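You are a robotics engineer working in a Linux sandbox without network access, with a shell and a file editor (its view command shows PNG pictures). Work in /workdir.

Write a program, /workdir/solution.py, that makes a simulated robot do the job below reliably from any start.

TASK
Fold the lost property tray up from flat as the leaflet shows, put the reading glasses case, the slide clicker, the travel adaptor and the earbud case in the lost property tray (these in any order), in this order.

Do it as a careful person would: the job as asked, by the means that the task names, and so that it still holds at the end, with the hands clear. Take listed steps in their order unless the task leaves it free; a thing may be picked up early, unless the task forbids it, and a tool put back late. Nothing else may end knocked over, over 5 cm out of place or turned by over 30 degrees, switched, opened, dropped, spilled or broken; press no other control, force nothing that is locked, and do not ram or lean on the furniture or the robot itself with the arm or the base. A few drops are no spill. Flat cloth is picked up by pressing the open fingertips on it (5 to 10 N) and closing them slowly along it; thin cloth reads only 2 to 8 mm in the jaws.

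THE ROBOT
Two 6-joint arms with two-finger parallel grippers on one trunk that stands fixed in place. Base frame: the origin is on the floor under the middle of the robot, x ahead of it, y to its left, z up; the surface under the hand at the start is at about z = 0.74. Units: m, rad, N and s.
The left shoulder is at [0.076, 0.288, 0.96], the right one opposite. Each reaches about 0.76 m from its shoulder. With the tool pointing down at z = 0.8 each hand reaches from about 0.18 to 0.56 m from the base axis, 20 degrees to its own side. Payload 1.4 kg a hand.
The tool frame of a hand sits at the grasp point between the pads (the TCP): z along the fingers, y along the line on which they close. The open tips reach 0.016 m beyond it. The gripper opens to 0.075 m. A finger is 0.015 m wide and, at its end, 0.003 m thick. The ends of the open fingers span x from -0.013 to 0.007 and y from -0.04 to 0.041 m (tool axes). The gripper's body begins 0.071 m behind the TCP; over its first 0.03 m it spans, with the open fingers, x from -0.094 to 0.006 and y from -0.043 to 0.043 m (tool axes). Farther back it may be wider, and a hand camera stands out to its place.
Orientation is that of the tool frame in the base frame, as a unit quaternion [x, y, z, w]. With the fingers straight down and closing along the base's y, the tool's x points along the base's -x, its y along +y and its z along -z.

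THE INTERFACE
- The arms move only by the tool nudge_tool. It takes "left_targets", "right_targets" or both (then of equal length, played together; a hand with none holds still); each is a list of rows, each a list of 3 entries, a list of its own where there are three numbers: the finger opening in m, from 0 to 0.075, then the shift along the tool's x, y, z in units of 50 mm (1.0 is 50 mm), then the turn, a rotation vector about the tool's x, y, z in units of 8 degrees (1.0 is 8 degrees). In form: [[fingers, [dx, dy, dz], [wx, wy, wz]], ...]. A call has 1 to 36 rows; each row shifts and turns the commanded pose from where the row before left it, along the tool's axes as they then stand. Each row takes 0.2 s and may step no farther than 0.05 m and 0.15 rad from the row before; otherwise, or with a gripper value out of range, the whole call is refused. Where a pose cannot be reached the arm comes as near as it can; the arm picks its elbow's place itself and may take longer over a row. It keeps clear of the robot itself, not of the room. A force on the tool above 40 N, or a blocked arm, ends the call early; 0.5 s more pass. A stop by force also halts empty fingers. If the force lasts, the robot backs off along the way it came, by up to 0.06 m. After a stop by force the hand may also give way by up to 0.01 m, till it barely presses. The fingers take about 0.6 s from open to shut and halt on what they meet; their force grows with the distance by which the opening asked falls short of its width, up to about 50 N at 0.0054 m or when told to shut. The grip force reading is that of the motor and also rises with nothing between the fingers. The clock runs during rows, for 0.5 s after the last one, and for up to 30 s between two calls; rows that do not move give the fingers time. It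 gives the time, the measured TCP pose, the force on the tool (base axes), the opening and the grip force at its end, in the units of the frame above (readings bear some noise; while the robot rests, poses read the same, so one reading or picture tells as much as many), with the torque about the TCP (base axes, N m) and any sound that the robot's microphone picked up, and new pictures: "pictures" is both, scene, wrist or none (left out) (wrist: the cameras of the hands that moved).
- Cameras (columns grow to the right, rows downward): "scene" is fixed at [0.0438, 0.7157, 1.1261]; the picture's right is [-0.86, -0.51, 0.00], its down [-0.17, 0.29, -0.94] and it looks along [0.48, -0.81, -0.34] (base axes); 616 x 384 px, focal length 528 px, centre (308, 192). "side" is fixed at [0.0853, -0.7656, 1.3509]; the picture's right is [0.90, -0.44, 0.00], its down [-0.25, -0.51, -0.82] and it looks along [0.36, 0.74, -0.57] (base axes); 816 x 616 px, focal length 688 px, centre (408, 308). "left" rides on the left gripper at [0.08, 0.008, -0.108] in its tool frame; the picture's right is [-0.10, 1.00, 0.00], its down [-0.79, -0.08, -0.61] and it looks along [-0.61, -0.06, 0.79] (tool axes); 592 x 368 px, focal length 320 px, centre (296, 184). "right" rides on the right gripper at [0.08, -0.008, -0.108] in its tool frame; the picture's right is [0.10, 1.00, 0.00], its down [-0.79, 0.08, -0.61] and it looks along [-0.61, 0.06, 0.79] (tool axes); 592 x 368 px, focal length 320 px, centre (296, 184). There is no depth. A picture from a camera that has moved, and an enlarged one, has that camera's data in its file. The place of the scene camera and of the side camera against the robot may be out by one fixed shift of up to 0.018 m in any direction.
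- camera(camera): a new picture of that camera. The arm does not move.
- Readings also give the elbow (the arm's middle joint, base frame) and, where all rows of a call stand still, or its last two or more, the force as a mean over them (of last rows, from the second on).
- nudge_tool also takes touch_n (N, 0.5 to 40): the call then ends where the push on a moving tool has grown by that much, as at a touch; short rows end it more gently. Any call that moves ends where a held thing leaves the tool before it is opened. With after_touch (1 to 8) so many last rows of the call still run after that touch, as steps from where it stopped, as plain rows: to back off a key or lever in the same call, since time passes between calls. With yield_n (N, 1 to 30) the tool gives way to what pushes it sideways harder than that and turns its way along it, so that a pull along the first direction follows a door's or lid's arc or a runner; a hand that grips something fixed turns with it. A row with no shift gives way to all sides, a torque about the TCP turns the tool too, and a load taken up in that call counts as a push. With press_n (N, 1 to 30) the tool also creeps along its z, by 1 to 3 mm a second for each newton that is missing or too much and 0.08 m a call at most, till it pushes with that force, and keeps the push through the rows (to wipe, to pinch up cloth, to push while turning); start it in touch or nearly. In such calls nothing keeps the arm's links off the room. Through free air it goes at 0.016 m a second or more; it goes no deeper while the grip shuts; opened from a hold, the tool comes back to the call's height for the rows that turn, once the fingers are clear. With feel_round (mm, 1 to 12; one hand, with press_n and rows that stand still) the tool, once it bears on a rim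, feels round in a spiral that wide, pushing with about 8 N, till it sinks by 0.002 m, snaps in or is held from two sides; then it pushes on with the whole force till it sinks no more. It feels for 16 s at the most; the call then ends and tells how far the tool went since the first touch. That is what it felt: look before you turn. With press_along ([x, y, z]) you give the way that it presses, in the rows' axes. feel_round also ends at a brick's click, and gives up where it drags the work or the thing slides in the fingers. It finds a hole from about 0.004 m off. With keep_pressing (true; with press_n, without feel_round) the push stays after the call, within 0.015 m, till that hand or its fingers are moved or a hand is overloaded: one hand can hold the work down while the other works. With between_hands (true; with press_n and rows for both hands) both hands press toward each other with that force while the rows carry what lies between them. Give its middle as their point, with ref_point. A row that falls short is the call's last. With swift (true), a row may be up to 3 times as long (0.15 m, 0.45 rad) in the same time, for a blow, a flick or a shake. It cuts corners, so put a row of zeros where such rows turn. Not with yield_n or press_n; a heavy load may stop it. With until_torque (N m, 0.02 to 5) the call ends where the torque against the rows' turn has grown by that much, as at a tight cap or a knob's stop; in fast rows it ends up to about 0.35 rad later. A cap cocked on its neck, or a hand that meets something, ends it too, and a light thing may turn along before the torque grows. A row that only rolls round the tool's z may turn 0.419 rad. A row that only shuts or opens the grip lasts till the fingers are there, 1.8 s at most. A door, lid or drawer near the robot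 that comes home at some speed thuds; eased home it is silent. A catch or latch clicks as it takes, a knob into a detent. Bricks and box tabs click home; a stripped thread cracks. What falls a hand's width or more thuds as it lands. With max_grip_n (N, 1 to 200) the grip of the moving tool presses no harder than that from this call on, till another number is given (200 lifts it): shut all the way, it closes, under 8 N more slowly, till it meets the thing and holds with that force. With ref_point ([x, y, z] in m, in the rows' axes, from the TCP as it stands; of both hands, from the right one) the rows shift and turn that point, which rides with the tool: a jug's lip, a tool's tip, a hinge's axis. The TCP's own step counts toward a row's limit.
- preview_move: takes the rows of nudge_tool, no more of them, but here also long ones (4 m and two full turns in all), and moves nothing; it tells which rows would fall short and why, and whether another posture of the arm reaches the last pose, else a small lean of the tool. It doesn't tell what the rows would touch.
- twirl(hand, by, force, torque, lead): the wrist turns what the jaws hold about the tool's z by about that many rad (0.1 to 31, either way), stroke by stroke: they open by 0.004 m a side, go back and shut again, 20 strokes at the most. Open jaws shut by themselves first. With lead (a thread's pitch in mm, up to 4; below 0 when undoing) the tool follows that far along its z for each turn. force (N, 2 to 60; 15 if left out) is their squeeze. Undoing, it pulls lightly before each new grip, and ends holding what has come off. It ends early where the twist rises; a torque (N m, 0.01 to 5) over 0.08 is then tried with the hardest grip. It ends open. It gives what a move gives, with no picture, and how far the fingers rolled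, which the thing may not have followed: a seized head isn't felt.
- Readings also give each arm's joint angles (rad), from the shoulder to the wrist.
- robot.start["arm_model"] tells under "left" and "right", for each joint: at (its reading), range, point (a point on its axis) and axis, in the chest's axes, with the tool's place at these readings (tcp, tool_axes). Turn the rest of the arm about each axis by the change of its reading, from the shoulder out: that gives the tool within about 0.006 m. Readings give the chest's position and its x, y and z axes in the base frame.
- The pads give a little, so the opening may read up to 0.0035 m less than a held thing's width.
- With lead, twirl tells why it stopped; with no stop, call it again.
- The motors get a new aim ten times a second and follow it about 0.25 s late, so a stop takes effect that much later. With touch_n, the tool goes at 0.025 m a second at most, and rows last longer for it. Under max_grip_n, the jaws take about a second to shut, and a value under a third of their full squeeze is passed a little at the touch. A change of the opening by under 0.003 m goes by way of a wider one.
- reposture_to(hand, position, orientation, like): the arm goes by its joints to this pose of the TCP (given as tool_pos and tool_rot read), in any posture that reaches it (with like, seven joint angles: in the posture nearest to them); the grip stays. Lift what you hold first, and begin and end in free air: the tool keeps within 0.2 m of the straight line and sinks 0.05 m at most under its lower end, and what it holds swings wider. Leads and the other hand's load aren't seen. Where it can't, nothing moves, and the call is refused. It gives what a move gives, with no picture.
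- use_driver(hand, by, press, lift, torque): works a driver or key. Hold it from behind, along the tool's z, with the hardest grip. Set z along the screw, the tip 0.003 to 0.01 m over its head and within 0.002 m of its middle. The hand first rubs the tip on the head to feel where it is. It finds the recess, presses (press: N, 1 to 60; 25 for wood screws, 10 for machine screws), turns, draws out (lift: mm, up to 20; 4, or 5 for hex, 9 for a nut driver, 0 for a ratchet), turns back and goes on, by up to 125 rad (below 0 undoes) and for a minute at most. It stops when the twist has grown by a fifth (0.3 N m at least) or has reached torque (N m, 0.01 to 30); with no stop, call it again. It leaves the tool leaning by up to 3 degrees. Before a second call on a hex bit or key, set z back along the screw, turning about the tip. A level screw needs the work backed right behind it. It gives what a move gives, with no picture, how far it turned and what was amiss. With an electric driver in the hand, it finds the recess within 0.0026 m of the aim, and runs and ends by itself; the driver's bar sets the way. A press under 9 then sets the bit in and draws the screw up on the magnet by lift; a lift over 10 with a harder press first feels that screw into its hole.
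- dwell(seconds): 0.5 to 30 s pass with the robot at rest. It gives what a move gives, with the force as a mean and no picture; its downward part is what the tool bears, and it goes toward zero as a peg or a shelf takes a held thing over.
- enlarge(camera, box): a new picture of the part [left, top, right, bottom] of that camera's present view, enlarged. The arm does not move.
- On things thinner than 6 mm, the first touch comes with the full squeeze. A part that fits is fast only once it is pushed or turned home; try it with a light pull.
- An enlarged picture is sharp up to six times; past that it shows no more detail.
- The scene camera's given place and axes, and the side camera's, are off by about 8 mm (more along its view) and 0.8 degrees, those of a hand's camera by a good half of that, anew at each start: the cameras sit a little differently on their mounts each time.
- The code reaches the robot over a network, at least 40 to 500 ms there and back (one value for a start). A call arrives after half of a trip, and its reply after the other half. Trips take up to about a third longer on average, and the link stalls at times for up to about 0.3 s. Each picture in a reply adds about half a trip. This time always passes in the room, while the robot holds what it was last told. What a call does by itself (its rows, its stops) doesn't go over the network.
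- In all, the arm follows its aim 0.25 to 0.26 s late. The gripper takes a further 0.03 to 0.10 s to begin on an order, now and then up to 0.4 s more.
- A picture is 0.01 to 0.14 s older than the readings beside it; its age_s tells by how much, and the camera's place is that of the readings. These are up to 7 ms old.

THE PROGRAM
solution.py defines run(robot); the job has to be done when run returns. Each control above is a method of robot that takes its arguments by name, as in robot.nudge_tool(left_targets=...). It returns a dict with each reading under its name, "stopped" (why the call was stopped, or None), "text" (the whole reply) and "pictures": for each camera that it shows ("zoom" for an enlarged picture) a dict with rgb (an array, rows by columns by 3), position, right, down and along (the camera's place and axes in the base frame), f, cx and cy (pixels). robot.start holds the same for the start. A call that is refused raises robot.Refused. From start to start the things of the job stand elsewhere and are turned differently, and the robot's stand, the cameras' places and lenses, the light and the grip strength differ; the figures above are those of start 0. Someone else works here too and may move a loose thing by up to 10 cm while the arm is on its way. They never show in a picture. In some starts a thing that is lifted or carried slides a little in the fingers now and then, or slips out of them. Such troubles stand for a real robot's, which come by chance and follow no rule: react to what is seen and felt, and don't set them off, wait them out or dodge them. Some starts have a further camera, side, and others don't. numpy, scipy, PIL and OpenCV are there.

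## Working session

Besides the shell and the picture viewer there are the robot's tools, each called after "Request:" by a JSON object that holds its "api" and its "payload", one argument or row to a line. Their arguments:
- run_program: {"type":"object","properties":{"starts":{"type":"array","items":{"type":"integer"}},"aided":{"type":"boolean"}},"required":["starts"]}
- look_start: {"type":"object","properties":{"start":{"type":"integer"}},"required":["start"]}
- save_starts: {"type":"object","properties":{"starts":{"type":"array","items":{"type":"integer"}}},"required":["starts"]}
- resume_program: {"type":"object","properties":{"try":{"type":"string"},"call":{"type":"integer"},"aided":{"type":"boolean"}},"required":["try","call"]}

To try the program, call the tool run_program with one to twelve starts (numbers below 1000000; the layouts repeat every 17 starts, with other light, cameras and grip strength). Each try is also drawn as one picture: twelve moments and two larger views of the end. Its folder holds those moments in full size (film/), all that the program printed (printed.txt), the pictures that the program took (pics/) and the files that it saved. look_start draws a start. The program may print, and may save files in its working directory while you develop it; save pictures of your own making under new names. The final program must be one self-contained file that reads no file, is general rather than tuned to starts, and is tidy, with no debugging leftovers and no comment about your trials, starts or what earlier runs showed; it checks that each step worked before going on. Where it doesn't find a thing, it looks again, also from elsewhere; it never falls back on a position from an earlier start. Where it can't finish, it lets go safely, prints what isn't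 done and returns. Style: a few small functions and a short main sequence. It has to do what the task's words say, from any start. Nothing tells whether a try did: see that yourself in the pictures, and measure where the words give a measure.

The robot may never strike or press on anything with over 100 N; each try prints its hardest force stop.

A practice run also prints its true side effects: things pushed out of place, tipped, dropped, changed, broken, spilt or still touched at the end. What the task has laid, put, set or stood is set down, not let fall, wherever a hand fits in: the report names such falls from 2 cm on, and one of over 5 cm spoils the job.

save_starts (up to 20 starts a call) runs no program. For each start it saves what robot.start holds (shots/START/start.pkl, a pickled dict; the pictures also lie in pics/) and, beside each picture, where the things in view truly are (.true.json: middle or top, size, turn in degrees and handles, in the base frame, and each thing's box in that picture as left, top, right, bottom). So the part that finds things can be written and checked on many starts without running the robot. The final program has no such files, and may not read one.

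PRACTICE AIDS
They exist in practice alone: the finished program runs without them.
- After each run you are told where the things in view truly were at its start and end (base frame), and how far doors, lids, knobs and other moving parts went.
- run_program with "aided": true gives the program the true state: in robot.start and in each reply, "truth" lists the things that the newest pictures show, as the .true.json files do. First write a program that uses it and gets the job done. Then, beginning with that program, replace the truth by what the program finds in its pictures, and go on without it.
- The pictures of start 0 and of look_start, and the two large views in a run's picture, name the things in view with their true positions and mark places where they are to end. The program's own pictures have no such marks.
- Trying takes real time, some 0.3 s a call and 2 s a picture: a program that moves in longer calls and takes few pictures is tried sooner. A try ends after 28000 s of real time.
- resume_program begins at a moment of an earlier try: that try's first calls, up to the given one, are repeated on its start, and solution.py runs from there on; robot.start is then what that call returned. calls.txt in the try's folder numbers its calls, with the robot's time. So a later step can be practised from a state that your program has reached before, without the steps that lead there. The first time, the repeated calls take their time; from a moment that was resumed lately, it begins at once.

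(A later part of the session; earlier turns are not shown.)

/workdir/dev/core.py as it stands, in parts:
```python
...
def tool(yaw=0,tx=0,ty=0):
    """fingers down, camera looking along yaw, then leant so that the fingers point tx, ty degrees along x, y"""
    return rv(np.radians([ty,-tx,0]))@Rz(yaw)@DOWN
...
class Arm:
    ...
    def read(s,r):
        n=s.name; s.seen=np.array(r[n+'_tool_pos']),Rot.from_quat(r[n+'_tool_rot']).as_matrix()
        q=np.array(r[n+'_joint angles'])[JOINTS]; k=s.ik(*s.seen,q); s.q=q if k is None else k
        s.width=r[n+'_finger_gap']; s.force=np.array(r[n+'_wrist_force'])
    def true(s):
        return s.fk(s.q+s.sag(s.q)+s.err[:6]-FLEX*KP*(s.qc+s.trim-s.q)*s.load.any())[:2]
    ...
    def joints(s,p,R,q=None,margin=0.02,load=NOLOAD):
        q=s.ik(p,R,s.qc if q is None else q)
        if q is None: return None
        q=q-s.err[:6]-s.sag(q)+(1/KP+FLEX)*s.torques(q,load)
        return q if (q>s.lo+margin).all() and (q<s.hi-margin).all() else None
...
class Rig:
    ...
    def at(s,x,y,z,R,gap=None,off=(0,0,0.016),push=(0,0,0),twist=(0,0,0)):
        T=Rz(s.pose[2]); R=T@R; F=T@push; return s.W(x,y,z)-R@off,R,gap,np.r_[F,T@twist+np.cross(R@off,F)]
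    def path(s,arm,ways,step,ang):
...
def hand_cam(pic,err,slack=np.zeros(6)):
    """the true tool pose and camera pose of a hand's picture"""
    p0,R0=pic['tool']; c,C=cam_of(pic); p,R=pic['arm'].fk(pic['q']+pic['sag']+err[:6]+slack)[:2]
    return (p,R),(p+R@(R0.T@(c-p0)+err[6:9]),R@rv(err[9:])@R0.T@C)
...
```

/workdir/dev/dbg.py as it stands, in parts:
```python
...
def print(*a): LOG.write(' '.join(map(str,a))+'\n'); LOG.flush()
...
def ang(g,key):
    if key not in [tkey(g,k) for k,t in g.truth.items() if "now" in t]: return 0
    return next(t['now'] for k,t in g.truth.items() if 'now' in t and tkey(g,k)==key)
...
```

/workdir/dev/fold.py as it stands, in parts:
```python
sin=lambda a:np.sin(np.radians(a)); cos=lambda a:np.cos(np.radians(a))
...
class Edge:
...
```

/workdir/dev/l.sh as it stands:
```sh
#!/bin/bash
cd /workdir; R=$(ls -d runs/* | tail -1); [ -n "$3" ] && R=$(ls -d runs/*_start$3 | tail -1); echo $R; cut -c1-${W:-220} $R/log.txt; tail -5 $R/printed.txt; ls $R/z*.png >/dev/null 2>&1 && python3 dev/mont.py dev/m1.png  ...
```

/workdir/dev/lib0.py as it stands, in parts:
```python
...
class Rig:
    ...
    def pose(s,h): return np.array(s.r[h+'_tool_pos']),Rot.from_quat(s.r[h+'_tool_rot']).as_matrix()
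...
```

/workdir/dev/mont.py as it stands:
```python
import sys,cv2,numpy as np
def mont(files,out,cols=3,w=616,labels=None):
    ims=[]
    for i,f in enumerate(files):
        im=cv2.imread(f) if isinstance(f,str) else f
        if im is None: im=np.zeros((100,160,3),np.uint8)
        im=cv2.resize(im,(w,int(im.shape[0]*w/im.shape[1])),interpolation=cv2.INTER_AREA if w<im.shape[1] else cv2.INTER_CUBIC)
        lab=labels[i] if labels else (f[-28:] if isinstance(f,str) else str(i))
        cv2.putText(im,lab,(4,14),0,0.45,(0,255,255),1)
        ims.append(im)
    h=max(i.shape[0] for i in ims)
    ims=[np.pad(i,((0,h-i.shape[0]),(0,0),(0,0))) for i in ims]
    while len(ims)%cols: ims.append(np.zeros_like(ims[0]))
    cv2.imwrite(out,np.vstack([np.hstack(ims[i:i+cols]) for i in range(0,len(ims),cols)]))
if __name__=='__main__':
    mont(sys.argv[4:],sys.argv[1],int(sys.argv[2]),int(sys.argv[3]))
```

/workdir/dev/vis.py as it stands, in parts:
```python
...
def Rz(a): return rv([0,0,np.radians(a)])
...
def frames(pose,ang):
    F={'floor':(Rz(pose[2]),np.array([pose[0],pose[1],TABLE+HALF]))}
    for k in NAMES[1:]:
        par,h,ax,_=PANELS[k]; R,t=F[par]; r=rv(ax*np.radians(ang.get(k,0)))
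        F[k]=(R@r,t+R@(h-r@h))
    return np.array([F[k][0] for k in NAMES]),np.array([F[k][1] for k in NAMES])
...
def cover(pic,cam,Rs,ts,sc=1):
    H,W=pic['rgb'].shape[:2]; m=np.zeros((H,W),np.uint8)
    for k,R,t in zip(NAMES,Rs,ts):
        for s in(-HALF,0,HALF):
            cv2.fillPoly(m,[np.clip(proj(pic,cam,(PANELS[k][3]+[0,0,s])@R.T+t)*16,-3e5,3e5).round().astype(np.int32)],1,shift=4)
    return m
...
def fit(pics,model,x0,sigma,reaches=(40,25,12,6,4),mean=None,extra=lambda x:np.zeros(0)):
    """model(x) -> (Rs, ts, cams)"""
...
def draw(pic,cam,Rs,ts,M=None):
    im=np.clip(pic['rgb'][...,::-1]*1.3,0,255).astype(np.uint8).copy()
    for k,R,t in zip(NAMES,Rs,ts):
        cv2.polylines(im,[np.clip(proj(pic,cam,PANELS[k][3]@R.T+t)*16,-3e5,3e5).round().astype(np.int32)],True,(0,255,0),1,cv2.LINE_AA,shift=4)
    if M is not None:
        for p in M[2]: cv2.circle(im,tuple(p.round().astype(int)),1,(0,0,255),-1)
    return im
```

```bash
cd /workdir; W=150 dev/l.sh 2 600
```

```text
runs/030_start4
iL 0.0 6 0 0°/73mm/8N/(-1,-0,27) 0/0
STOP None [('left hand out of reach, approached as far as the arm can', "row 6 (row 6: the arm would meet the robot's body; short by 0.004 m and 0.017
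STOP stopped in row 4 (left hand): the force on the tool passed its limit at 45 N (the readings are from after the stop); the commanded pose is now th
iL 0.0 9 25 0°/74mm/7N/(-1,-0,27) 0/0 -1/1
STOP None [('left hand out of reach, approached as far as the arm can', "row 6 (row 6: the arm would meet the robot's body; short by 0.01 m and 0.017 
STOP stopped in row 4 (left hand): the force on the tool passed its limit at 43 N (the readings are from after the stop); the commanded pose is now th
iL 0.2 7 25 0°/67mm/7N/(1,-2,28) 0/4 -1/0
iL 0.1 7 0 0°/59mm/10N/(-1,0,29) 3/9 5/9 12/5 25/7
iL 8.5
iR 0.0 6 0 0°/73mm/6N/(0,-1,28) 0/0 0/0
STOP stopped in row 3 (right hand): the force on the tool passed its limit at 40 N (the readings are from after the stop); the commanded pose is now t
iR 0.0 9 25 0°/73mm/7N/(2,0,27) 0/0 -0/0
iR -0.4 7 0 -0°/73mm/6N/(1,-0,29) -0/0 -0/1
iR 0.1 7 25 0°/73mm/6N/(1,-1,28) 0/0 -0/0
iR -0.5 9 0 -0°/71mm/7N/(1,1,27) 2/11 4/10 -1/0 -1/0
STOP stopped in row 1 (left hand): the arm was blocked (hand on something outside); the commanded pose is now the measured one []
F 0.0 9 0 0°/56mm/8N/(-4,1,31) 4/11 8/10
F 1.2 12 0 1°/62mm/7N/(4,-4,31) 7/11 11/10
F 0.7 12 25 1°/58mm/7N/(-5,4,29) 6/11 6/11 9/11
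F 1.3 12 0 1°/60mm/7N/(4,-2,30) 7/10 11/9 24/11 41/7
F 17.9
                                                           ~~~~~~~^^^^^^^^^^^^^^^^^^^^^^^^^^^^^^
  File "solution.py", line 213, in swing
    if q is None: raise Unreachable(f'{arm.name} hand cannot reach {np.round(p,3)}')
                  ^^^^^^^^^^^^^^^^^^^^^^^^^^^^^^^^^^^^^^^^^^^^^^^^^^^^^^^^^^^^^^^^^^
<run_path>.Unreachable: left hand cannot reach [0.426 0.116 0.885]
```

```bash
cd /workdir; cat > dev/trk.py <<'E'
def bent(ang,joints,values):
    """the fold angles with each group of creases set to its value"""
    return {**ang,**{k:v for group,v in zip(joints,values) for k in group}}
def agreement(pics,cams,Rs,ts):
    """card pixels that the model explains, and pixels that speak against it"""
    yes=no=0
    for pic,cam in zip(pics,cams):
        card,table,_=pic['cls']; m=cover(pic,cam,Rs,ts); near=cv2.dilate(m,np.ones((31,31),np.uint8))>0; m=m>0
        yes+=(card&m).sum(); no+=(table&m).sum()+(card&near&~m).sum()
    return yes,no
def refine(pics,pose,ang,joints=(),guesses=((),),spread=12):
    """fits the tray's pose and the named creases to hand pictures; the last picture fixes the frame"""
    n=len(joints); k=len(pics)-1
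    base=[hand_cam(p,p['err'])[1] for p in pics]
    def model(x):
        cams=[(c+x[3+n+3*i:6+n+3*i],C) if i<k else (c,C) for i,(c,C) in enumerate(base)]
        return (*frames(x[:3],bent(ang,joints,x[3:3+n])),cams)
    best=None
    for guess in guesses:
        x,info=fit(pics,model,np.r_[pose,guess,np.zeros(3*k)],np.r_[.008,.008,3,[spread]*n,[.0015]*3*k],(30,18,9,4))
        Rs,ts,cams=model(x); yes,no=agreement(pics,cams,Rs,ts); miss=no/(yes+1)
        if best is None or miss<best[0]: best=miss,x[:3],bent(ang,joints,x[3:3+n]),info,(Rs,ts,cams)
    return best
E
cat > dev/tt.py <<'E'
import sys,os,pickle,glob,time; os.makedirs('/tmp/dry',exist_ok=True)
G={}; src=''.join(open(f'/workdir/dev/{f}.py').read() for f in('vis','core','trk')); exec(src,G); globals().update(G)
KEY={'F':('wall',1),'N':('wall',-1)}
for s,b in(('L',1),('R',-1)):
    KEY.update({'o'+s:('outer',b),'t'+s:('top',b),'i'+s:('inner',b),'eF'+s:('ear',1,b),'eN'+s:('ear',-1,b)})
def load(run):
    d=glob.glob(f'/workdir/runs/{run}*')[0]; n=int(d.split('start')[1]); st=pickle.load(open(f'/workdir/shots/{n%17}/start.pkl','rb'))
    if os.path.exists(d+'/cal.pkl'): st=pickle.load(open(d+'/cal.pkl','rb'))[2]
    arms={k:Arm(k,st) for k in('left','right')}; S=pickle.load(open(d+'/shots.pkl','rb'))
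    for s in S: s['arm']=arms[s['arm']]; s['A']={KEY[k]:v for k,v in s['ang'].items()}
    return S
def sheet(items,cols=2,w=592):
    ims=[cv2.resize(i,(w,w*368//592)) for i in items]
    while len(ims)%cols: ims.append(0*ims[0])
    cv2.imwrite('/workdir/dev/m1.png',np.vstack([np.hstack(ims[i:i+cols]) for i in range(0,len(ims),cols)]))
E
cat > dev/t1.py <<'E'
exec(open('/workdir/dev/tt.py').read()); ims=[]
for run in('028','030'):
    S=load(run)
    for i in range(0,len(S)-1,2):
        p=S[i:i+2]; s=p[1]; y=s['tool'][0][1]; b=1 if y>0 else -1
        end=abs(s['tool'][1][0,0])>0.7
        J=[[('top',b),('inner',b)]] if end else [[('wall',1)]]; t=time.time()
        miss,pose,ang,info,(Rs,ts,cams)=refine(p,s['pose']+[0.006,-0.005,1],s['A'],J,[(0,),(20,),(45,),(75,)])
        print(run,i,J[0][0],round(miss,3),((pose-s['pose'])*[1e3,1e3,1]).round(1),round(sum(ang[k] for k in J[0]),1),round(sum(s['A'].get(k,0) for k in J[0]),1),info['inl'],info['tot'],info['sd'][3].round(1),round(time.time()-t,1))
        if (run,i) in(('028',2),('030',len(S)-2)): ims+=[draw(k,c,Rs,ts,m) for k,c,m in zip(p,cams,info['M'])]
sheet(ims)
E
python3 dev/t1.py
```

```text
028 0 ('top', 1) 0.015 [3.1 0.2 0.2] 0.3 0.0 160 195 0.5 0.2
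028 2 ('top', 1) 0.015 [ 2.4 -0.   0.3] 9.3 9.3 159 195 0.6 0.1
028 4 ('top', -1) 0.012 [ 0.8 -0.8  0.3] -0.1 0.0 154 193 0.6 0.1
028 6 ('top', -1) 0.012 [ 0.2 -0.   0.3] 1.1 0.7 155 193 0.5 0.1
028 8 ('top', -1) 0.012 [ 0.8 -0.   0.3] 0.4 0.1 153 195 0.6 0.2
028 10 ('top', -1) 0.012 [ 0.5 -0.3  0.2] 10.8 10.9 152 193 0.6 0.2
028 12 ('wall', 1) 0.02 [-0.2 -2.3  0.3] -1.1 0.1 231 367 1.0 0.2
028 14 ('wall', 1) 0.023 [-0.  -2.8  0.2] -1.5 0.1 229 365 1.0 0.2
028 16 ('wall', 1) 0.02 [ 0.4 -3.5  0.7] -1.9 0.1 229 370 0.9 0.2
028 18 ('wall', 1) 0.02 [ 0.6 -1.7  0.2] -1.8 0.1 233 369 1.0 0.2
028 20 ('wall', 1) 0.02 [-0.4 -2.8  0.8] -1.6 0.2 229 368 1.0 0.2
028 22 ('wall', 1) 0.02 [-0.2 -2.4  1. ] -1.8 0.2 233 368 0.9 0.2
028 24 ('wall', 1) 0.021 [-1.1 -0.7  0.4] 0.2 0.2 210 363 1.0 0.2
030 0 ('top', 1) 0.014 [2.9 0.4 0.2] -0.1 0.0 162 196 0.5 0.3
030 2 ('top', 1) 0.015 [2.6 1.  0.3] 0.1 0.0 159 200 0.5 0.2
030 4 ('top', 1) 0.012 [1.8 0.5 0.1] -0.3 0.0 146 198 0.5 0.2
030 6 ('top', 1) 0.011 [2.2 1.8 0.8] -0.4 0.0 144 198 0.5 0.2
030 8 ('top', 1) 0.013 [2.4 2.  1. ] 12.9 13.1 138 195 0.6 0.1
030 10 ('top', -1) 0.012 [0.6 0.5 0.9] 0.3 0.0 154 195 0.6 0.3
030 12 ('top', -1) 0.011 [ 0.  -0.3  0.8] 1.6 1.1 151 194 0.6 0.3
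030 14 ('top', -1) 0.011 [ 0.3 -0.5  0.7] 0.5 0.4 152 194 0.6 0.1
030 16 ('top', -1) 0.013 [ 0.1 -0.2  0.7] 0.4 0.0 154 195 0.5 0.1
030 18 ('top', -1) 0.013 [ 0.  -0.2  0.5] 0.5 0.2 152 195 0.6 0.1
030 20 ('wall', 1) 0.018 [-0.8 -4.1  0.5] 0.1 0.0 139 373 1.7 0.2
030 22 ('wall', 1) 0.02 [-0.1 -0.9  0.3] -0.4 1.2 205 364 1.0 0.2
030 24 ('wall', 1) 0.02 [-0.3 -0.6  0.9] -0.2 0.7 203 366 0.9 0.1
030 26 ('wall', 1) 0.02 [-1.4 -0.8  0.2] 0.5 1.3 203 367 0.9 0.1
030 28 ('wall', 1) 0.019 [0.5 2.7 0.7] 36.8 17.9 178 364 1.2 0.1
```

View /workdir/dev/m1.png

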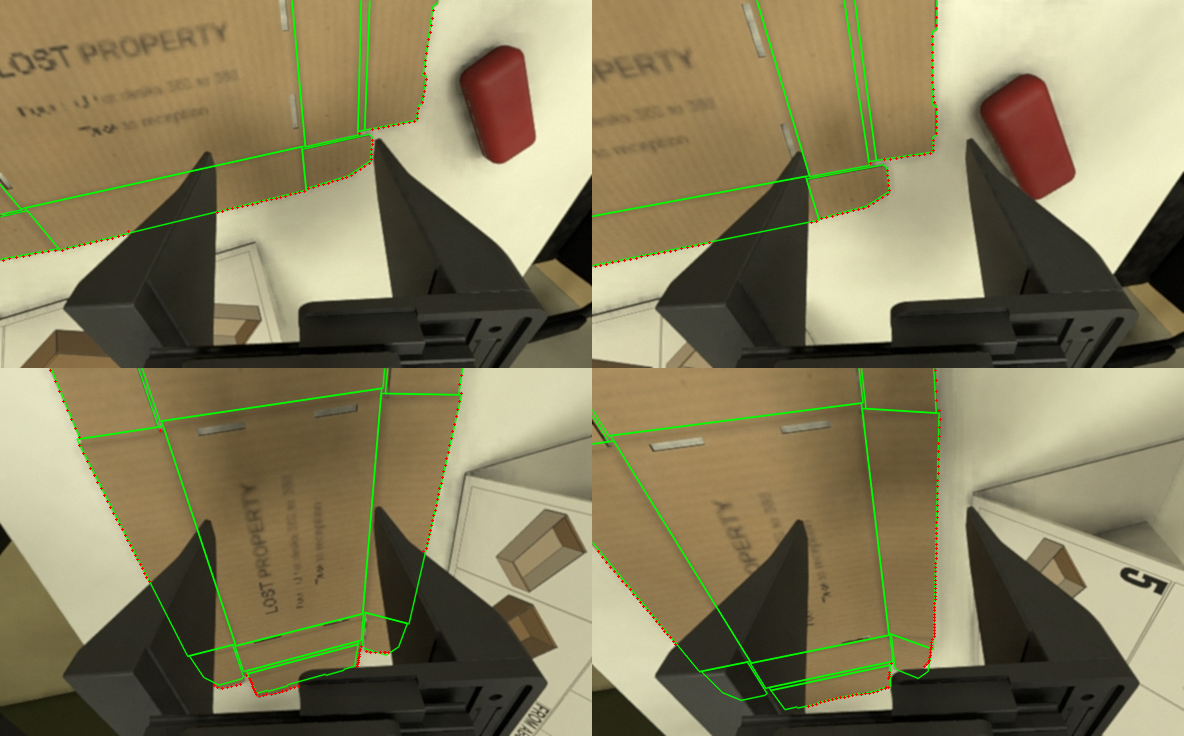

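```bash
cd /workdir; cat > dev/t2.py <<'E'
exec(open('/workdir/dev/tt.py').read()); exec(open('/workdir/dev/fold.py').read())
st=pickle.load(open('/workdir/shots/4/start.pkl','rb'))
class Rb: start=st
g=Rig(Rb)
def ok(A,ways):
    q=A.at
    for w in ways:
        q=A.joints(w[0],w[1],q,0.04,w[3])
        if q is None: return False
    return True
def walltop(A,a):
    P=Edge(g,A,(a*0.0765,0.095*A.side),(a,0),'')
    if not ok(A,[P(0.014,0.07,-2.4,0.075),P(0.014,0.003,-2.4,0.075,down=24,M=-0.7)]): return 0
    top=0
    for r in range(30,66,4):
        if not ok(A,[P(0.003,0.003,r/2,0,0.002,14,0.7),P(0.003,0.003,r,0,0.002,14,0.7)]): break
        top=r
    return top
def earok(A,a):
    b=A.side; l=0.055
    def P(phi,z=0.03):
        yaw=b*(90-phi) if a<0 else -b*(90-phi)
        return g.at(a*(0.0765-l*sin(phi)),b*(0.12+l*cos(phi)),z,tool(np.clip(yaw*b,-100,78)*b),0)
    return ok(A,[P(45),P(0,0.09),P(0),P(45),P(90),P(90,0.09),P(120),P(150)])
def endok(A):
    b=A.side; E=Edge(g,A,(0,b*0.18),(0,b),'')
    P=lambda u,z,lean:g.at(0,b*(0.1233+u/1e3),z/1e3,tool(0,0,-b*lean),0)
    return ok(A,[E(0.014,0.07,-2,0.075),E(0.014,0.003,-2,0.075,down=24),E(0.005,0.003,38,0.055,down=24)]),ok(A,[P(124,60,15),P(120,4,15),P(8,70,40),P(-20,55,42),P(0,20,0),P(0,100,0)])
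for psi in(-15,0,15):
    print('psi',psi)
    for x in(0.36,0.39,0.42,0.45):
        row=[]
        for y in(0,0.06,0.12):
            g.pose=np.array([x,y,psi]); L,R=g.arms
            row.append(f"L{walltop(L,1):2d}/{walltop(L,-1):2d} R{walltop(R,1):2d}/{walltop(R,-1):2d} "+''.join('.x'[not k] for k in(earok(L,1),earok(L,-1),earok(R,1),earok(R,-1)))+' '+''.join('.x'[not k] for k in endok(L)+endok(R)))
        print(x,' | '.join(row))
E
python3 dev/t2.py
```

```text
psi -15
0.36 L62/46 R62/62 ...x .... | L62/50 R62/54 ...x .... | L62/58 R62/46 ..xx ....
0.39 L 0/38 R62/54 ...x .... | L62/46 R62/50 ...x .... | L62/50 R 0/38 ...x ....
0.42 L 0/34 R62/46 ...x .... | L 0/38 R 0/42 ...x .... | L62/42 R 0/ 0 ...x ..x.
0.45 L 0/ 0 R 0/42 x... .... | L 0/34 R 0/34 ...x .... | L 0/38 R 0/ 0 ...x .xx.
psi 0
0.36 L62/54 R62/54 .... .... | L62/58 R62/46 .... .... | L62/62 R 0/34 ...x ....
0.39 L62/46 R62/46 .... .... | L62/50 R 0/38 .... .... | L62/54 R 0/ 0 .... ..x.
0.42 L 0/38 R 0/38 .... .... | L62/46 R 0/30 .... .... | L62/50 R 0/ 0 ..x. ..x.
0.45 L 0/34 R 0/34 .... .... | L 0/38 R 0/ 0 ..x. ..x. | L62/42 R 0/ 0 ..x. ..xx
psi 15
0.36 L62/62 R62/46 .x.. .... | L62/62 R 0/38 .... .... | L62/62 R 0/ 0 .... ....
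0.39 L62/54 R 0/38 .x.. .... | L62/58 R 0/30 .... .... | L62/62 R 0/ 0 ..x. ..x.
0.42 L62/46 R 0/34 .x.. .... | L62/54 R 0/ 0 ..x. .... | L62/54 R 0/ 0 ..x. ..xx
0.45 L 0/42 R 0/ 0 ..x. .... | L62/46 R 0/ 0 ..x. ..xx | L62/50 R 0/ 0 ..xx ..xx
```

```bash
cd /workdir; cat > dev/t3.py <<'E'
exec(open('/workdir/dev/t2.py').read().split('for psi in')[0])
np.set_printoptions(precision=2,suppress=True); L,R=g.arms; print(L.lo,L.hi)
g.pose=np.array([0.42,0,0.]); P=Edge(g,L,(0.0765,0.095),(1,0),'')
for w in(P(0.014,0.07,-2.4,0.075),P(0.014,0.03,-2.4,0.075),P(0.014,0.003,-2.4,0.075,down=24,M=-0.7)): print(L.joints(w[0],w[1],L.at,-9,w[3]))
P=Edge(g,L,(-0.0765,0.095),(-1,0),'')
for r in(30,38,42,46): w=P(0.003,0.003,r,0,0.002,14,0.7); print(r,L.joints(w[0],w[1],L.at,-9,w[3]))
import json
def items(n):
    T={}
    for f in glob.glob(f'/workdir/shots/{n}/pics/*.true.json'):
        for t in json.load(open(f))['things']: T[t['name']]=t
    return T
def outline(t):
    a,b=np.array(t['size'][:2])/2; s=np.linspace(-1,1,9); Q=np.r_[np.c_[a*s,0*s+b],np.c_[a*s,0*s-b],np.c_[0*s+a,b*s],np.c_[0*s-a,b*s]]
    return Q@Rz(t['yaw'])[:2,:2].T+t['centre'][:2]
poly=np.array([(129,120),(124,167),(111,191),(73,191),(70,236)])/1e3; poly=np.r_[poly,poly[::-1]*[-1,1]]; poly=np.r_[poly,poly[::-1]*[1,-1]]
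def clear(pose,Q):
    B=(poly@Rz(pose[2])[:2,:2].T+pose[:2]).astype(np.float32); return min(-cv2.pointPolygonTest(B,(float(q[0]),float(q[1])),True) for q in Q)
if __name__=='__main__':
  for n in range(17):
    T=items(n); t=T['lost property tray']; p=np.r_[t['centre'][:2],t['yaw']%180-90]; s=1 if p[1]+0.003*p[2]>0 else -1
    q=np.array([np.clip(p[0],0.38,0.415),s*np.clip(s*p[1],0.03,0.07),s*np.clip(s*p[2],0,8)])
    out=[]
    for k,v in T.items():
        if 'tray' in k: continue
        Q=outline(v); c0=clear(p,Q); c=min(clear(p+(q-p)*f,Q) for f in np.linspace(0,1,9))
        if c<0.03: out.append(f'{k.split()[0]} {c0*1e3:.0f}->{c*1e3:.0f}')
    print(n,p,q,len([k for k in T if 'tray' not in k]),out)
E
python3 dev/t3.py
```

```text
[-2.58 -1.54  0.03 -1.54  0.03 -2.06] [3.02 2.06 3.05 1.54 3.11 2.06]
None
None
[ 0.49  1.55  0.5   1.24  1.47 -1.09]
30 [ 0.58  1.17  1.17  1.2   1.27 -1.08]
38 [ 0.56  1.34  0.9   1.4   1.23 -1.15]
42 [ 0.55  1.45  0.71  1.53  1.21 -1.19]
46 [ 0.54  1.66  0.33  1.75  1.19 -1.22]
0 [  0.44  -0.13 -10.  ] [ 0.41 -0.07 -8.  ] 4 ['reading 44->5', 'travel 9->9']
1 [ 0.39 -0.07 19.  ] [ 0.39 -0.07 -0.  ] 4 ['reading 28->28', 'slide 9->9']
2 [  0.32   0.03 -22.  ] [ 0.38 -0.03 -8.  ] 4 ['slide 125->19', 'earbud 0->0']
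3 [ 0.38 -0.02 17.  ] [0.38 0.03 8.  ] 4 ['earbud 47->-7']
4 [ 0.4 -0.   7. ] [0.4  0.03 7.  ] 4 ['reading 35->4']
5 [  0.52  -0.03 -21.  ] [ 0.41 -0.03 -8.  ] 4 ['slide 14->14', 'travel 27->-3', 'earbud 76->-13']
6 [  0.43   0.12 -20.  ] [0.41 0.07 0.  ] 4 []
7 [ 0.38 -0.05 14.  ] [ 0.38 -0.05 -0.  ] 4 ['earbud 25->24']
8 [  0.41  -0.04 -17.  ] [ 0.41 -0.04 -8.  ] 4 ['slide 15->-4']
9 [ 0.34  0.12 15.  ] [0.38 0.07 8.  ] 4 []
10 [ 0.41 -0.13 -6.  ] [ 0.41 -0.07 -6.  ] 4 ['slide 7->7', 'earbud 73->13']
11 [ 0.37  0.01 16.  ] [0.38 0.03 8.  ] 4 []
12 [ 0.48 -0.04  1.  ] [ 0.41 -0.04 -0.  ] 4 []
13 [ 0.4  -0.04 -9.  ] [ 0.4  -0.04 -8.  ] 4 ['travel 20->20']
14 [ 0.35 -0.09 -2.  ] [ 0.38 -0.07 -2.  ] 4 []
15 [ 0.45 -0.06 23.  ] [0.41 0.03 8.  ] 4 ['earbud 96->6']
16 [ 0.33  0.04 -2.  ] [0.38 0.04 0.  ] 4 []
```

```bash
cd /workdir; ls; ls dev; cat dev/b.sh; cat dev/l.sh; cat dev/vis.py
```

```text
dev
pics
runs
shots
solution.py
start0
b.sh
cal1.py
cal2.py
calout.pkl
col.py
core.py
dbg.py
dims.py
dry.py
e1.py
e10.py
e11.py
e12.py
e13.py
e14.py
e15.py
e16.py
e17.py
e18.py
e19.py
e2.py
e20.py
e21.py
e22.py
e3.py
e4.py
e5.py
e6.py
e7.py
e8.py
e9.py
fold.py
kin.py
l.sh
lib0.py
m1.png
mont.py
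reach.py
rect.py
summ.py
sv.py
t1.py
t2.py
t3.py
tips.py
top.py
trk.py
tt.py
vis.py
#!/bin/bash
cd /workdir; cat dev/vis.py dev/core.py dev/dbg.py dev/fold.py dev/$1.py > solution.py; shift
for s in "$@"; do python3 dev/dry.py $s 2>&1 | tail -8 | cut -c1-200; done
#!/bin/bash
cd /workdir; R=$(ls -d runs/* | tail -1); [ -n "$3" ] && R=$(ls -d runs/*_start$3 | tail -1); echo $R; cut -c1-${W:-220} $R/log.txt; tail -5 $R/printed.txt; ls $R/z*.png >/dev/null 2>&1 && python3 dev/mont.py dev/m1.png ${1:-4} ${2:-400} $R/z*.png
import numpy as np, cv2
from scipy.spatial.transform import Rotation as Rot
from scipy.ndimage import map_coordinates
def rv(v): return Rot.from_rotvec(v).as_matrix()
def Rz(a): return rv([0,0,np.radians(a)])
TABLE=0.74; HALF=0.0015
def tray_panels():
    """name: (parent, hinge point, hinge axis, outline); flat blank, x across, y along, in m"""
    P={'floor':(None,(0,0),(0,0,1),[(76.5,-123.3),(76.5,123.3),(-76.5,123.3),(-76.5,-123.3)])}
    for a in(1,-1):
        P['wall',a]=('floor',(76.5*a,0),(0,-a,0),[(76.5*a,-120),(129.3*a,-120),(129.3*a,120),(76.5*a,120)])
        P['outer',a]=('floor',(0,123.3*a),(a,0,0),[(77.5,123.3*a),(77.5,176.3*a),(-77.5,176.3*a),(-77.5,123.3*a)])
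        P['top',a]=(('outer',a),(0,176.3*a),(a,0,0),[(73.5,176.3*a),(73.3,183*a),(-73.3,183*a),(-73.5,176.3*a)])
        P['inner',a]=(('top',a),(0,183*a),(a,0,0),[(x,y*a) for x,y in[(73.3,183),(70.2,233),(55,233),(54,236),(28,236),(27,233),(-27,233),(-28,236),(-54,236),(-55,233),(-70.2,233),(-73.3,183)]])
        for b in(1,-1):
            P['ear',a,b]=(('wall',a),(0,119.9*b),(b,0,0),[(x*a,y*b) for x,y in[(79.5,120),(127.5,120),(123.7,167),(111,191.3),(82.8,191.3),(79.5,188)]])
    out={}
    for k,(par,h,ax,poly) in P.items():
        poly=np.array(poly)/1000
        if cv2.contourArea(poly.astype(np.float32),True)<0: poly=poly[::-1]
        out[k]=(par,np.array([h[0]/1000,h[1]/1000,0]),np.array(ax,float),np.c_[poly,np.zeros(len(poly))])
    return out
PANELS=tray_panels(); NAMES=list(PANELS)
def edge_samples(step=0.005):
    S=[]
    for i,k in enumerate(NAMES):
        poly=PANELS[k][3]; loops=[poly]
        if k=='floor':
            for a in(1,-1):
                for b in(1,-1):
                    q=np.array([(24.5*a,114.3*b,0),(56*a,114.3*b,0),(56*a,118.8*b,0),(24.5*a,118.8*b,0)])/1000
                    loops.append(q if a*b<0 else q[::-1])
        for lp in loops[:1]:
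            for p,q in zip(lp,np.roll(lp,-1,0)):
                L=np.linalg.norm(q-p); n=int(L/step); t=(q-p)/L
                for s in(np.arange(n)+.5)/max(n,1): S.append([i,*(p+s*(q-p)),*t,t[1],-t[0],0])
    S=np.array(S); return S[:,0].astype(int),S[:,1:4],S[:,4:7],S[:,7:10]
SI,SP,ST,SN=edge_samples()
def frames(pose,ang):
    F={'floor':(Rz(pose[2]),np.array([pose[0],pose[1],TABLE+HALF]))}
    for k in NAMES[1:]:
        par,h,ax,_=PANELS[k]; R,t=F[par]; r=rv(ax*np.radians(ang.get(k,0)))
        F[k]=(R@r,t+R@(h-r@h))
    return np.array([F[k][0] for k in NAMES]),np.array([F[k][1] for k in NAMES])
def cam_of(pic): return np.array(pic['position']),np.array([pic['right'],pic['down'],pic['along']]).T
def proj(pic,cam,P):
    d=(P-cam[0])@cam[1]; z=np.maximum(d[...,2:],0.01)
    return d[...,:2]/z*pic['f']+[pic['cx']-.5,pic['cy']-.5]
def classify(rgb):
    im=cv2.GaussianBlur(rgb.astype(np.float32),(0,0),0.7)+3; L=np.log(im)
    rg=L[...,0]-L[...,1]; gb=L[...,1]-L[...,2]; v=im.max(2)
    w=(v>90)&(rg+gb<0.42)&(rg+gb>0.05)
    w0=(np.median(rg[w]),np.median(gb[w])) if w.sum()>2000 else (0.05,0.2)
    rg=rg-w0[0]; gb=gb-w0[1]
    card=(rg>0.08)&(rg<0.32)&(rg+gb>0.2)&(gb>0.08)&(v>42)
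    table=(np.abs(rg)<0.09)&(np.abs(rg+gb)<=0.2)&(v>62)
    return card,table,np.log(rgb.astype(np.float32).sum(2)+30)
def cover(pic,cam,Rs,ts,sc=1):
    H,W=pic['rgb'].shape[:2]; m=np.zeros((H,W),np.uint8)
    for k,R,t in zip(NAMES,Rs,ts):
        for s in(-HALF,0,HALF):
            cv2.fillPoly(m,[np.clip(proj(pic,cam,(PANELS[k][3]+[0,0,s])@R.T+t)*16,-3e5,3e5).round().astype(np.int32)],1,shift=4)
    return m
def points(Rs,ts,idx,side): return np.einsum('nij,nj->ni',Rs[SI[idx]],SP[idx]+side[:,None]*[0,0,HALF])+ts[SI[idx]]
def match(pic,cam,Rs,ts,reach):
    """silhouette samples of the model and where the picture has them"""
    if 'cls' not in pic: pic['cls']=classify(pic['rgb'])
    card,table,lum=pic['cls']; H,W=card.shape; idx=np.arange(len(SI)); one=np.ones(len(SI))
    a,b=proj(pic,cam,points(Rs,ts,idx,one)),proj(pic,cam,points(Rs,ts,idx,-one))
    P=points(Rs,ts,idx,0*one); m=proj(pic,cam,P)
    t=proj(pic,cam,P+0.002*np.einsum('nij,nj->ni',Rs[SI],ST))-m; o=proj(pic,cam,P+0.002*np.einsum('nij,nj->ni',Rs[SI],SN))-m
    n=np.c_[t[:,1],-t[:,0]]/(np.linalg.norm(t,axis=1)[:,None]+1e-9); n*=np.sign((n*o).sum(1))[:,None]
    side=np.sign(((a-b)*n).sum(1)); uv=np.where(side[:,None]>0,a,b)
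    ok=(uv>2).all(1)&(uv[:,0]<W-3)&(uv[:,1]<H-3)&(((P-cam[0])@cam[1])[:,2]>0.04)
    cov=cover(pic,cam,Rs,ts)
    for d in(2.5,5): ok&=map_coordinates(cov,(uv+d*n).T[::-1],order=0)==0
    idx,uv,n,side=idx[ok],uv[ok],n[ok],side[ok]
    w=max(3,reach//3); s=np.arange(-reach-w-3,reach+w+3); g=(uv[:,None]+s[None,:,None]*n[:,None]).transpose(2,0,1)[::-1]
    C,T=[np.cumsum(map_coordinates(x.astype(np.float32),g,order=0),1) for x in(card,table)]
    j=np.arange(w+3,len(s)-w-3)
    inn=(C[:,j-2]-C[:,j-2-w])/w; out=(T[:,j+w]-T[:,j])/w
    sc=np.minimum(inn,out)+0.2*(inn+out)-0.25*(T[:,j]-T[:,j-2])/2-0.15*np.abs(s[j])/reach
    best=sc.argmax(1); r=np.arange(len(idx)); good=np.minimum(inn,out)[r,best]>0.6
    fine=s[j[best]][:,None]+np.arange(-3,3.6,0.5)
    Lp=map_coordinates(lum,(uv[:,None]+fine[...,None]*n[:,None]).transpose(2,0,1)[::-1],order=1,mode='nearest')
    gr=np.maximum(np.diff(Lp,axis=1),0)**3+1e-12; d=(gr*(fine[:,1:]-0.25)).sum(1)/gr.sum(1)
    return idx[good],side[good],(uv+d[:,None]*n)[good],n[good],len(idx)
def fit(pics,model,x0,sigma,reaches=(40,25,12,6,4),mean=None,extra=lambda x:np.zeros(0)):
    """model(x) -> (Rs, ts, cams)"""
    x=np.array(x0,float); mean=x.copy() if mean is None else mean; sigma=np.array(sigma,float)
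    for reach in reaches:
        Rs,ts,cams=model(x); M=[match(p,c,Rs,ts,reach) for p,c in zip(pics,cams)]
        def res(x):
            Rs,ts,cams=model(x)
            return np.concatenate([((proj(p,c,points(Rs,ts,m[0],m[1]))-m[2])*m[3]).sum(1) for p,c,m in zip(pics,cams,M)])
        r=res(x); Jm=np.array([(res(x+0.01*sigma*e)-r)/0.01 for e in np.eye(len(x))]).T
        re=extra(x); Je=np.array([(extra(x+0.01*sigma*e)-re)/0.01 for e in np.eye(len(x))]).T
        d=np.zeros(len(x)); k=max(0.8,reach/6)
        for it in range(8):
            e=r+Jm@d; w=1/(1+(e/(k*(3 if it<2 else 1)))**2)/(2*k)**2
            A=Jm.T@(w[:,None]*Jm)+Je.T@Je+np.eye(len(x)); d=-np.linalg.solve(A,Jm.T@(w*r)+Je.T@re+(x-mean)/sigma)
        x=x+d*sigma
    e=res(x); return x,dict(n=len(e),inl=int((np.abs(e)<1.5).sum()),tot=sum(m[4] for m in M),rms=float(np.median(np.abs(e))) if len(e) else 9,sd=np.sqrt(np.diag(np.linalg.inv(A)))*sigma,M=M,A=A)
def draw(pic,cam,Rs,ts,M=None):
    im=np.clip(pic['rgb'][...,::-1]*1.3,0,255).astype(np.uint8).copy()
    for k,R,t in zip(NAMES,Rs,ts):
        cv2.polylines(im,[np.clip(proj(pic,cam,PANELS[k][3]@R.T+t)*16,-3e5,3e5).round().astype(np.int32)],True,(0,255,0),1,cv2.LINE_AA,shift=4)
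    if M is not None:
        for p in M[2]: cv2.circle(im,tuple(p.round().astype(int)),1,(0,0,255),-1)
    return im
```

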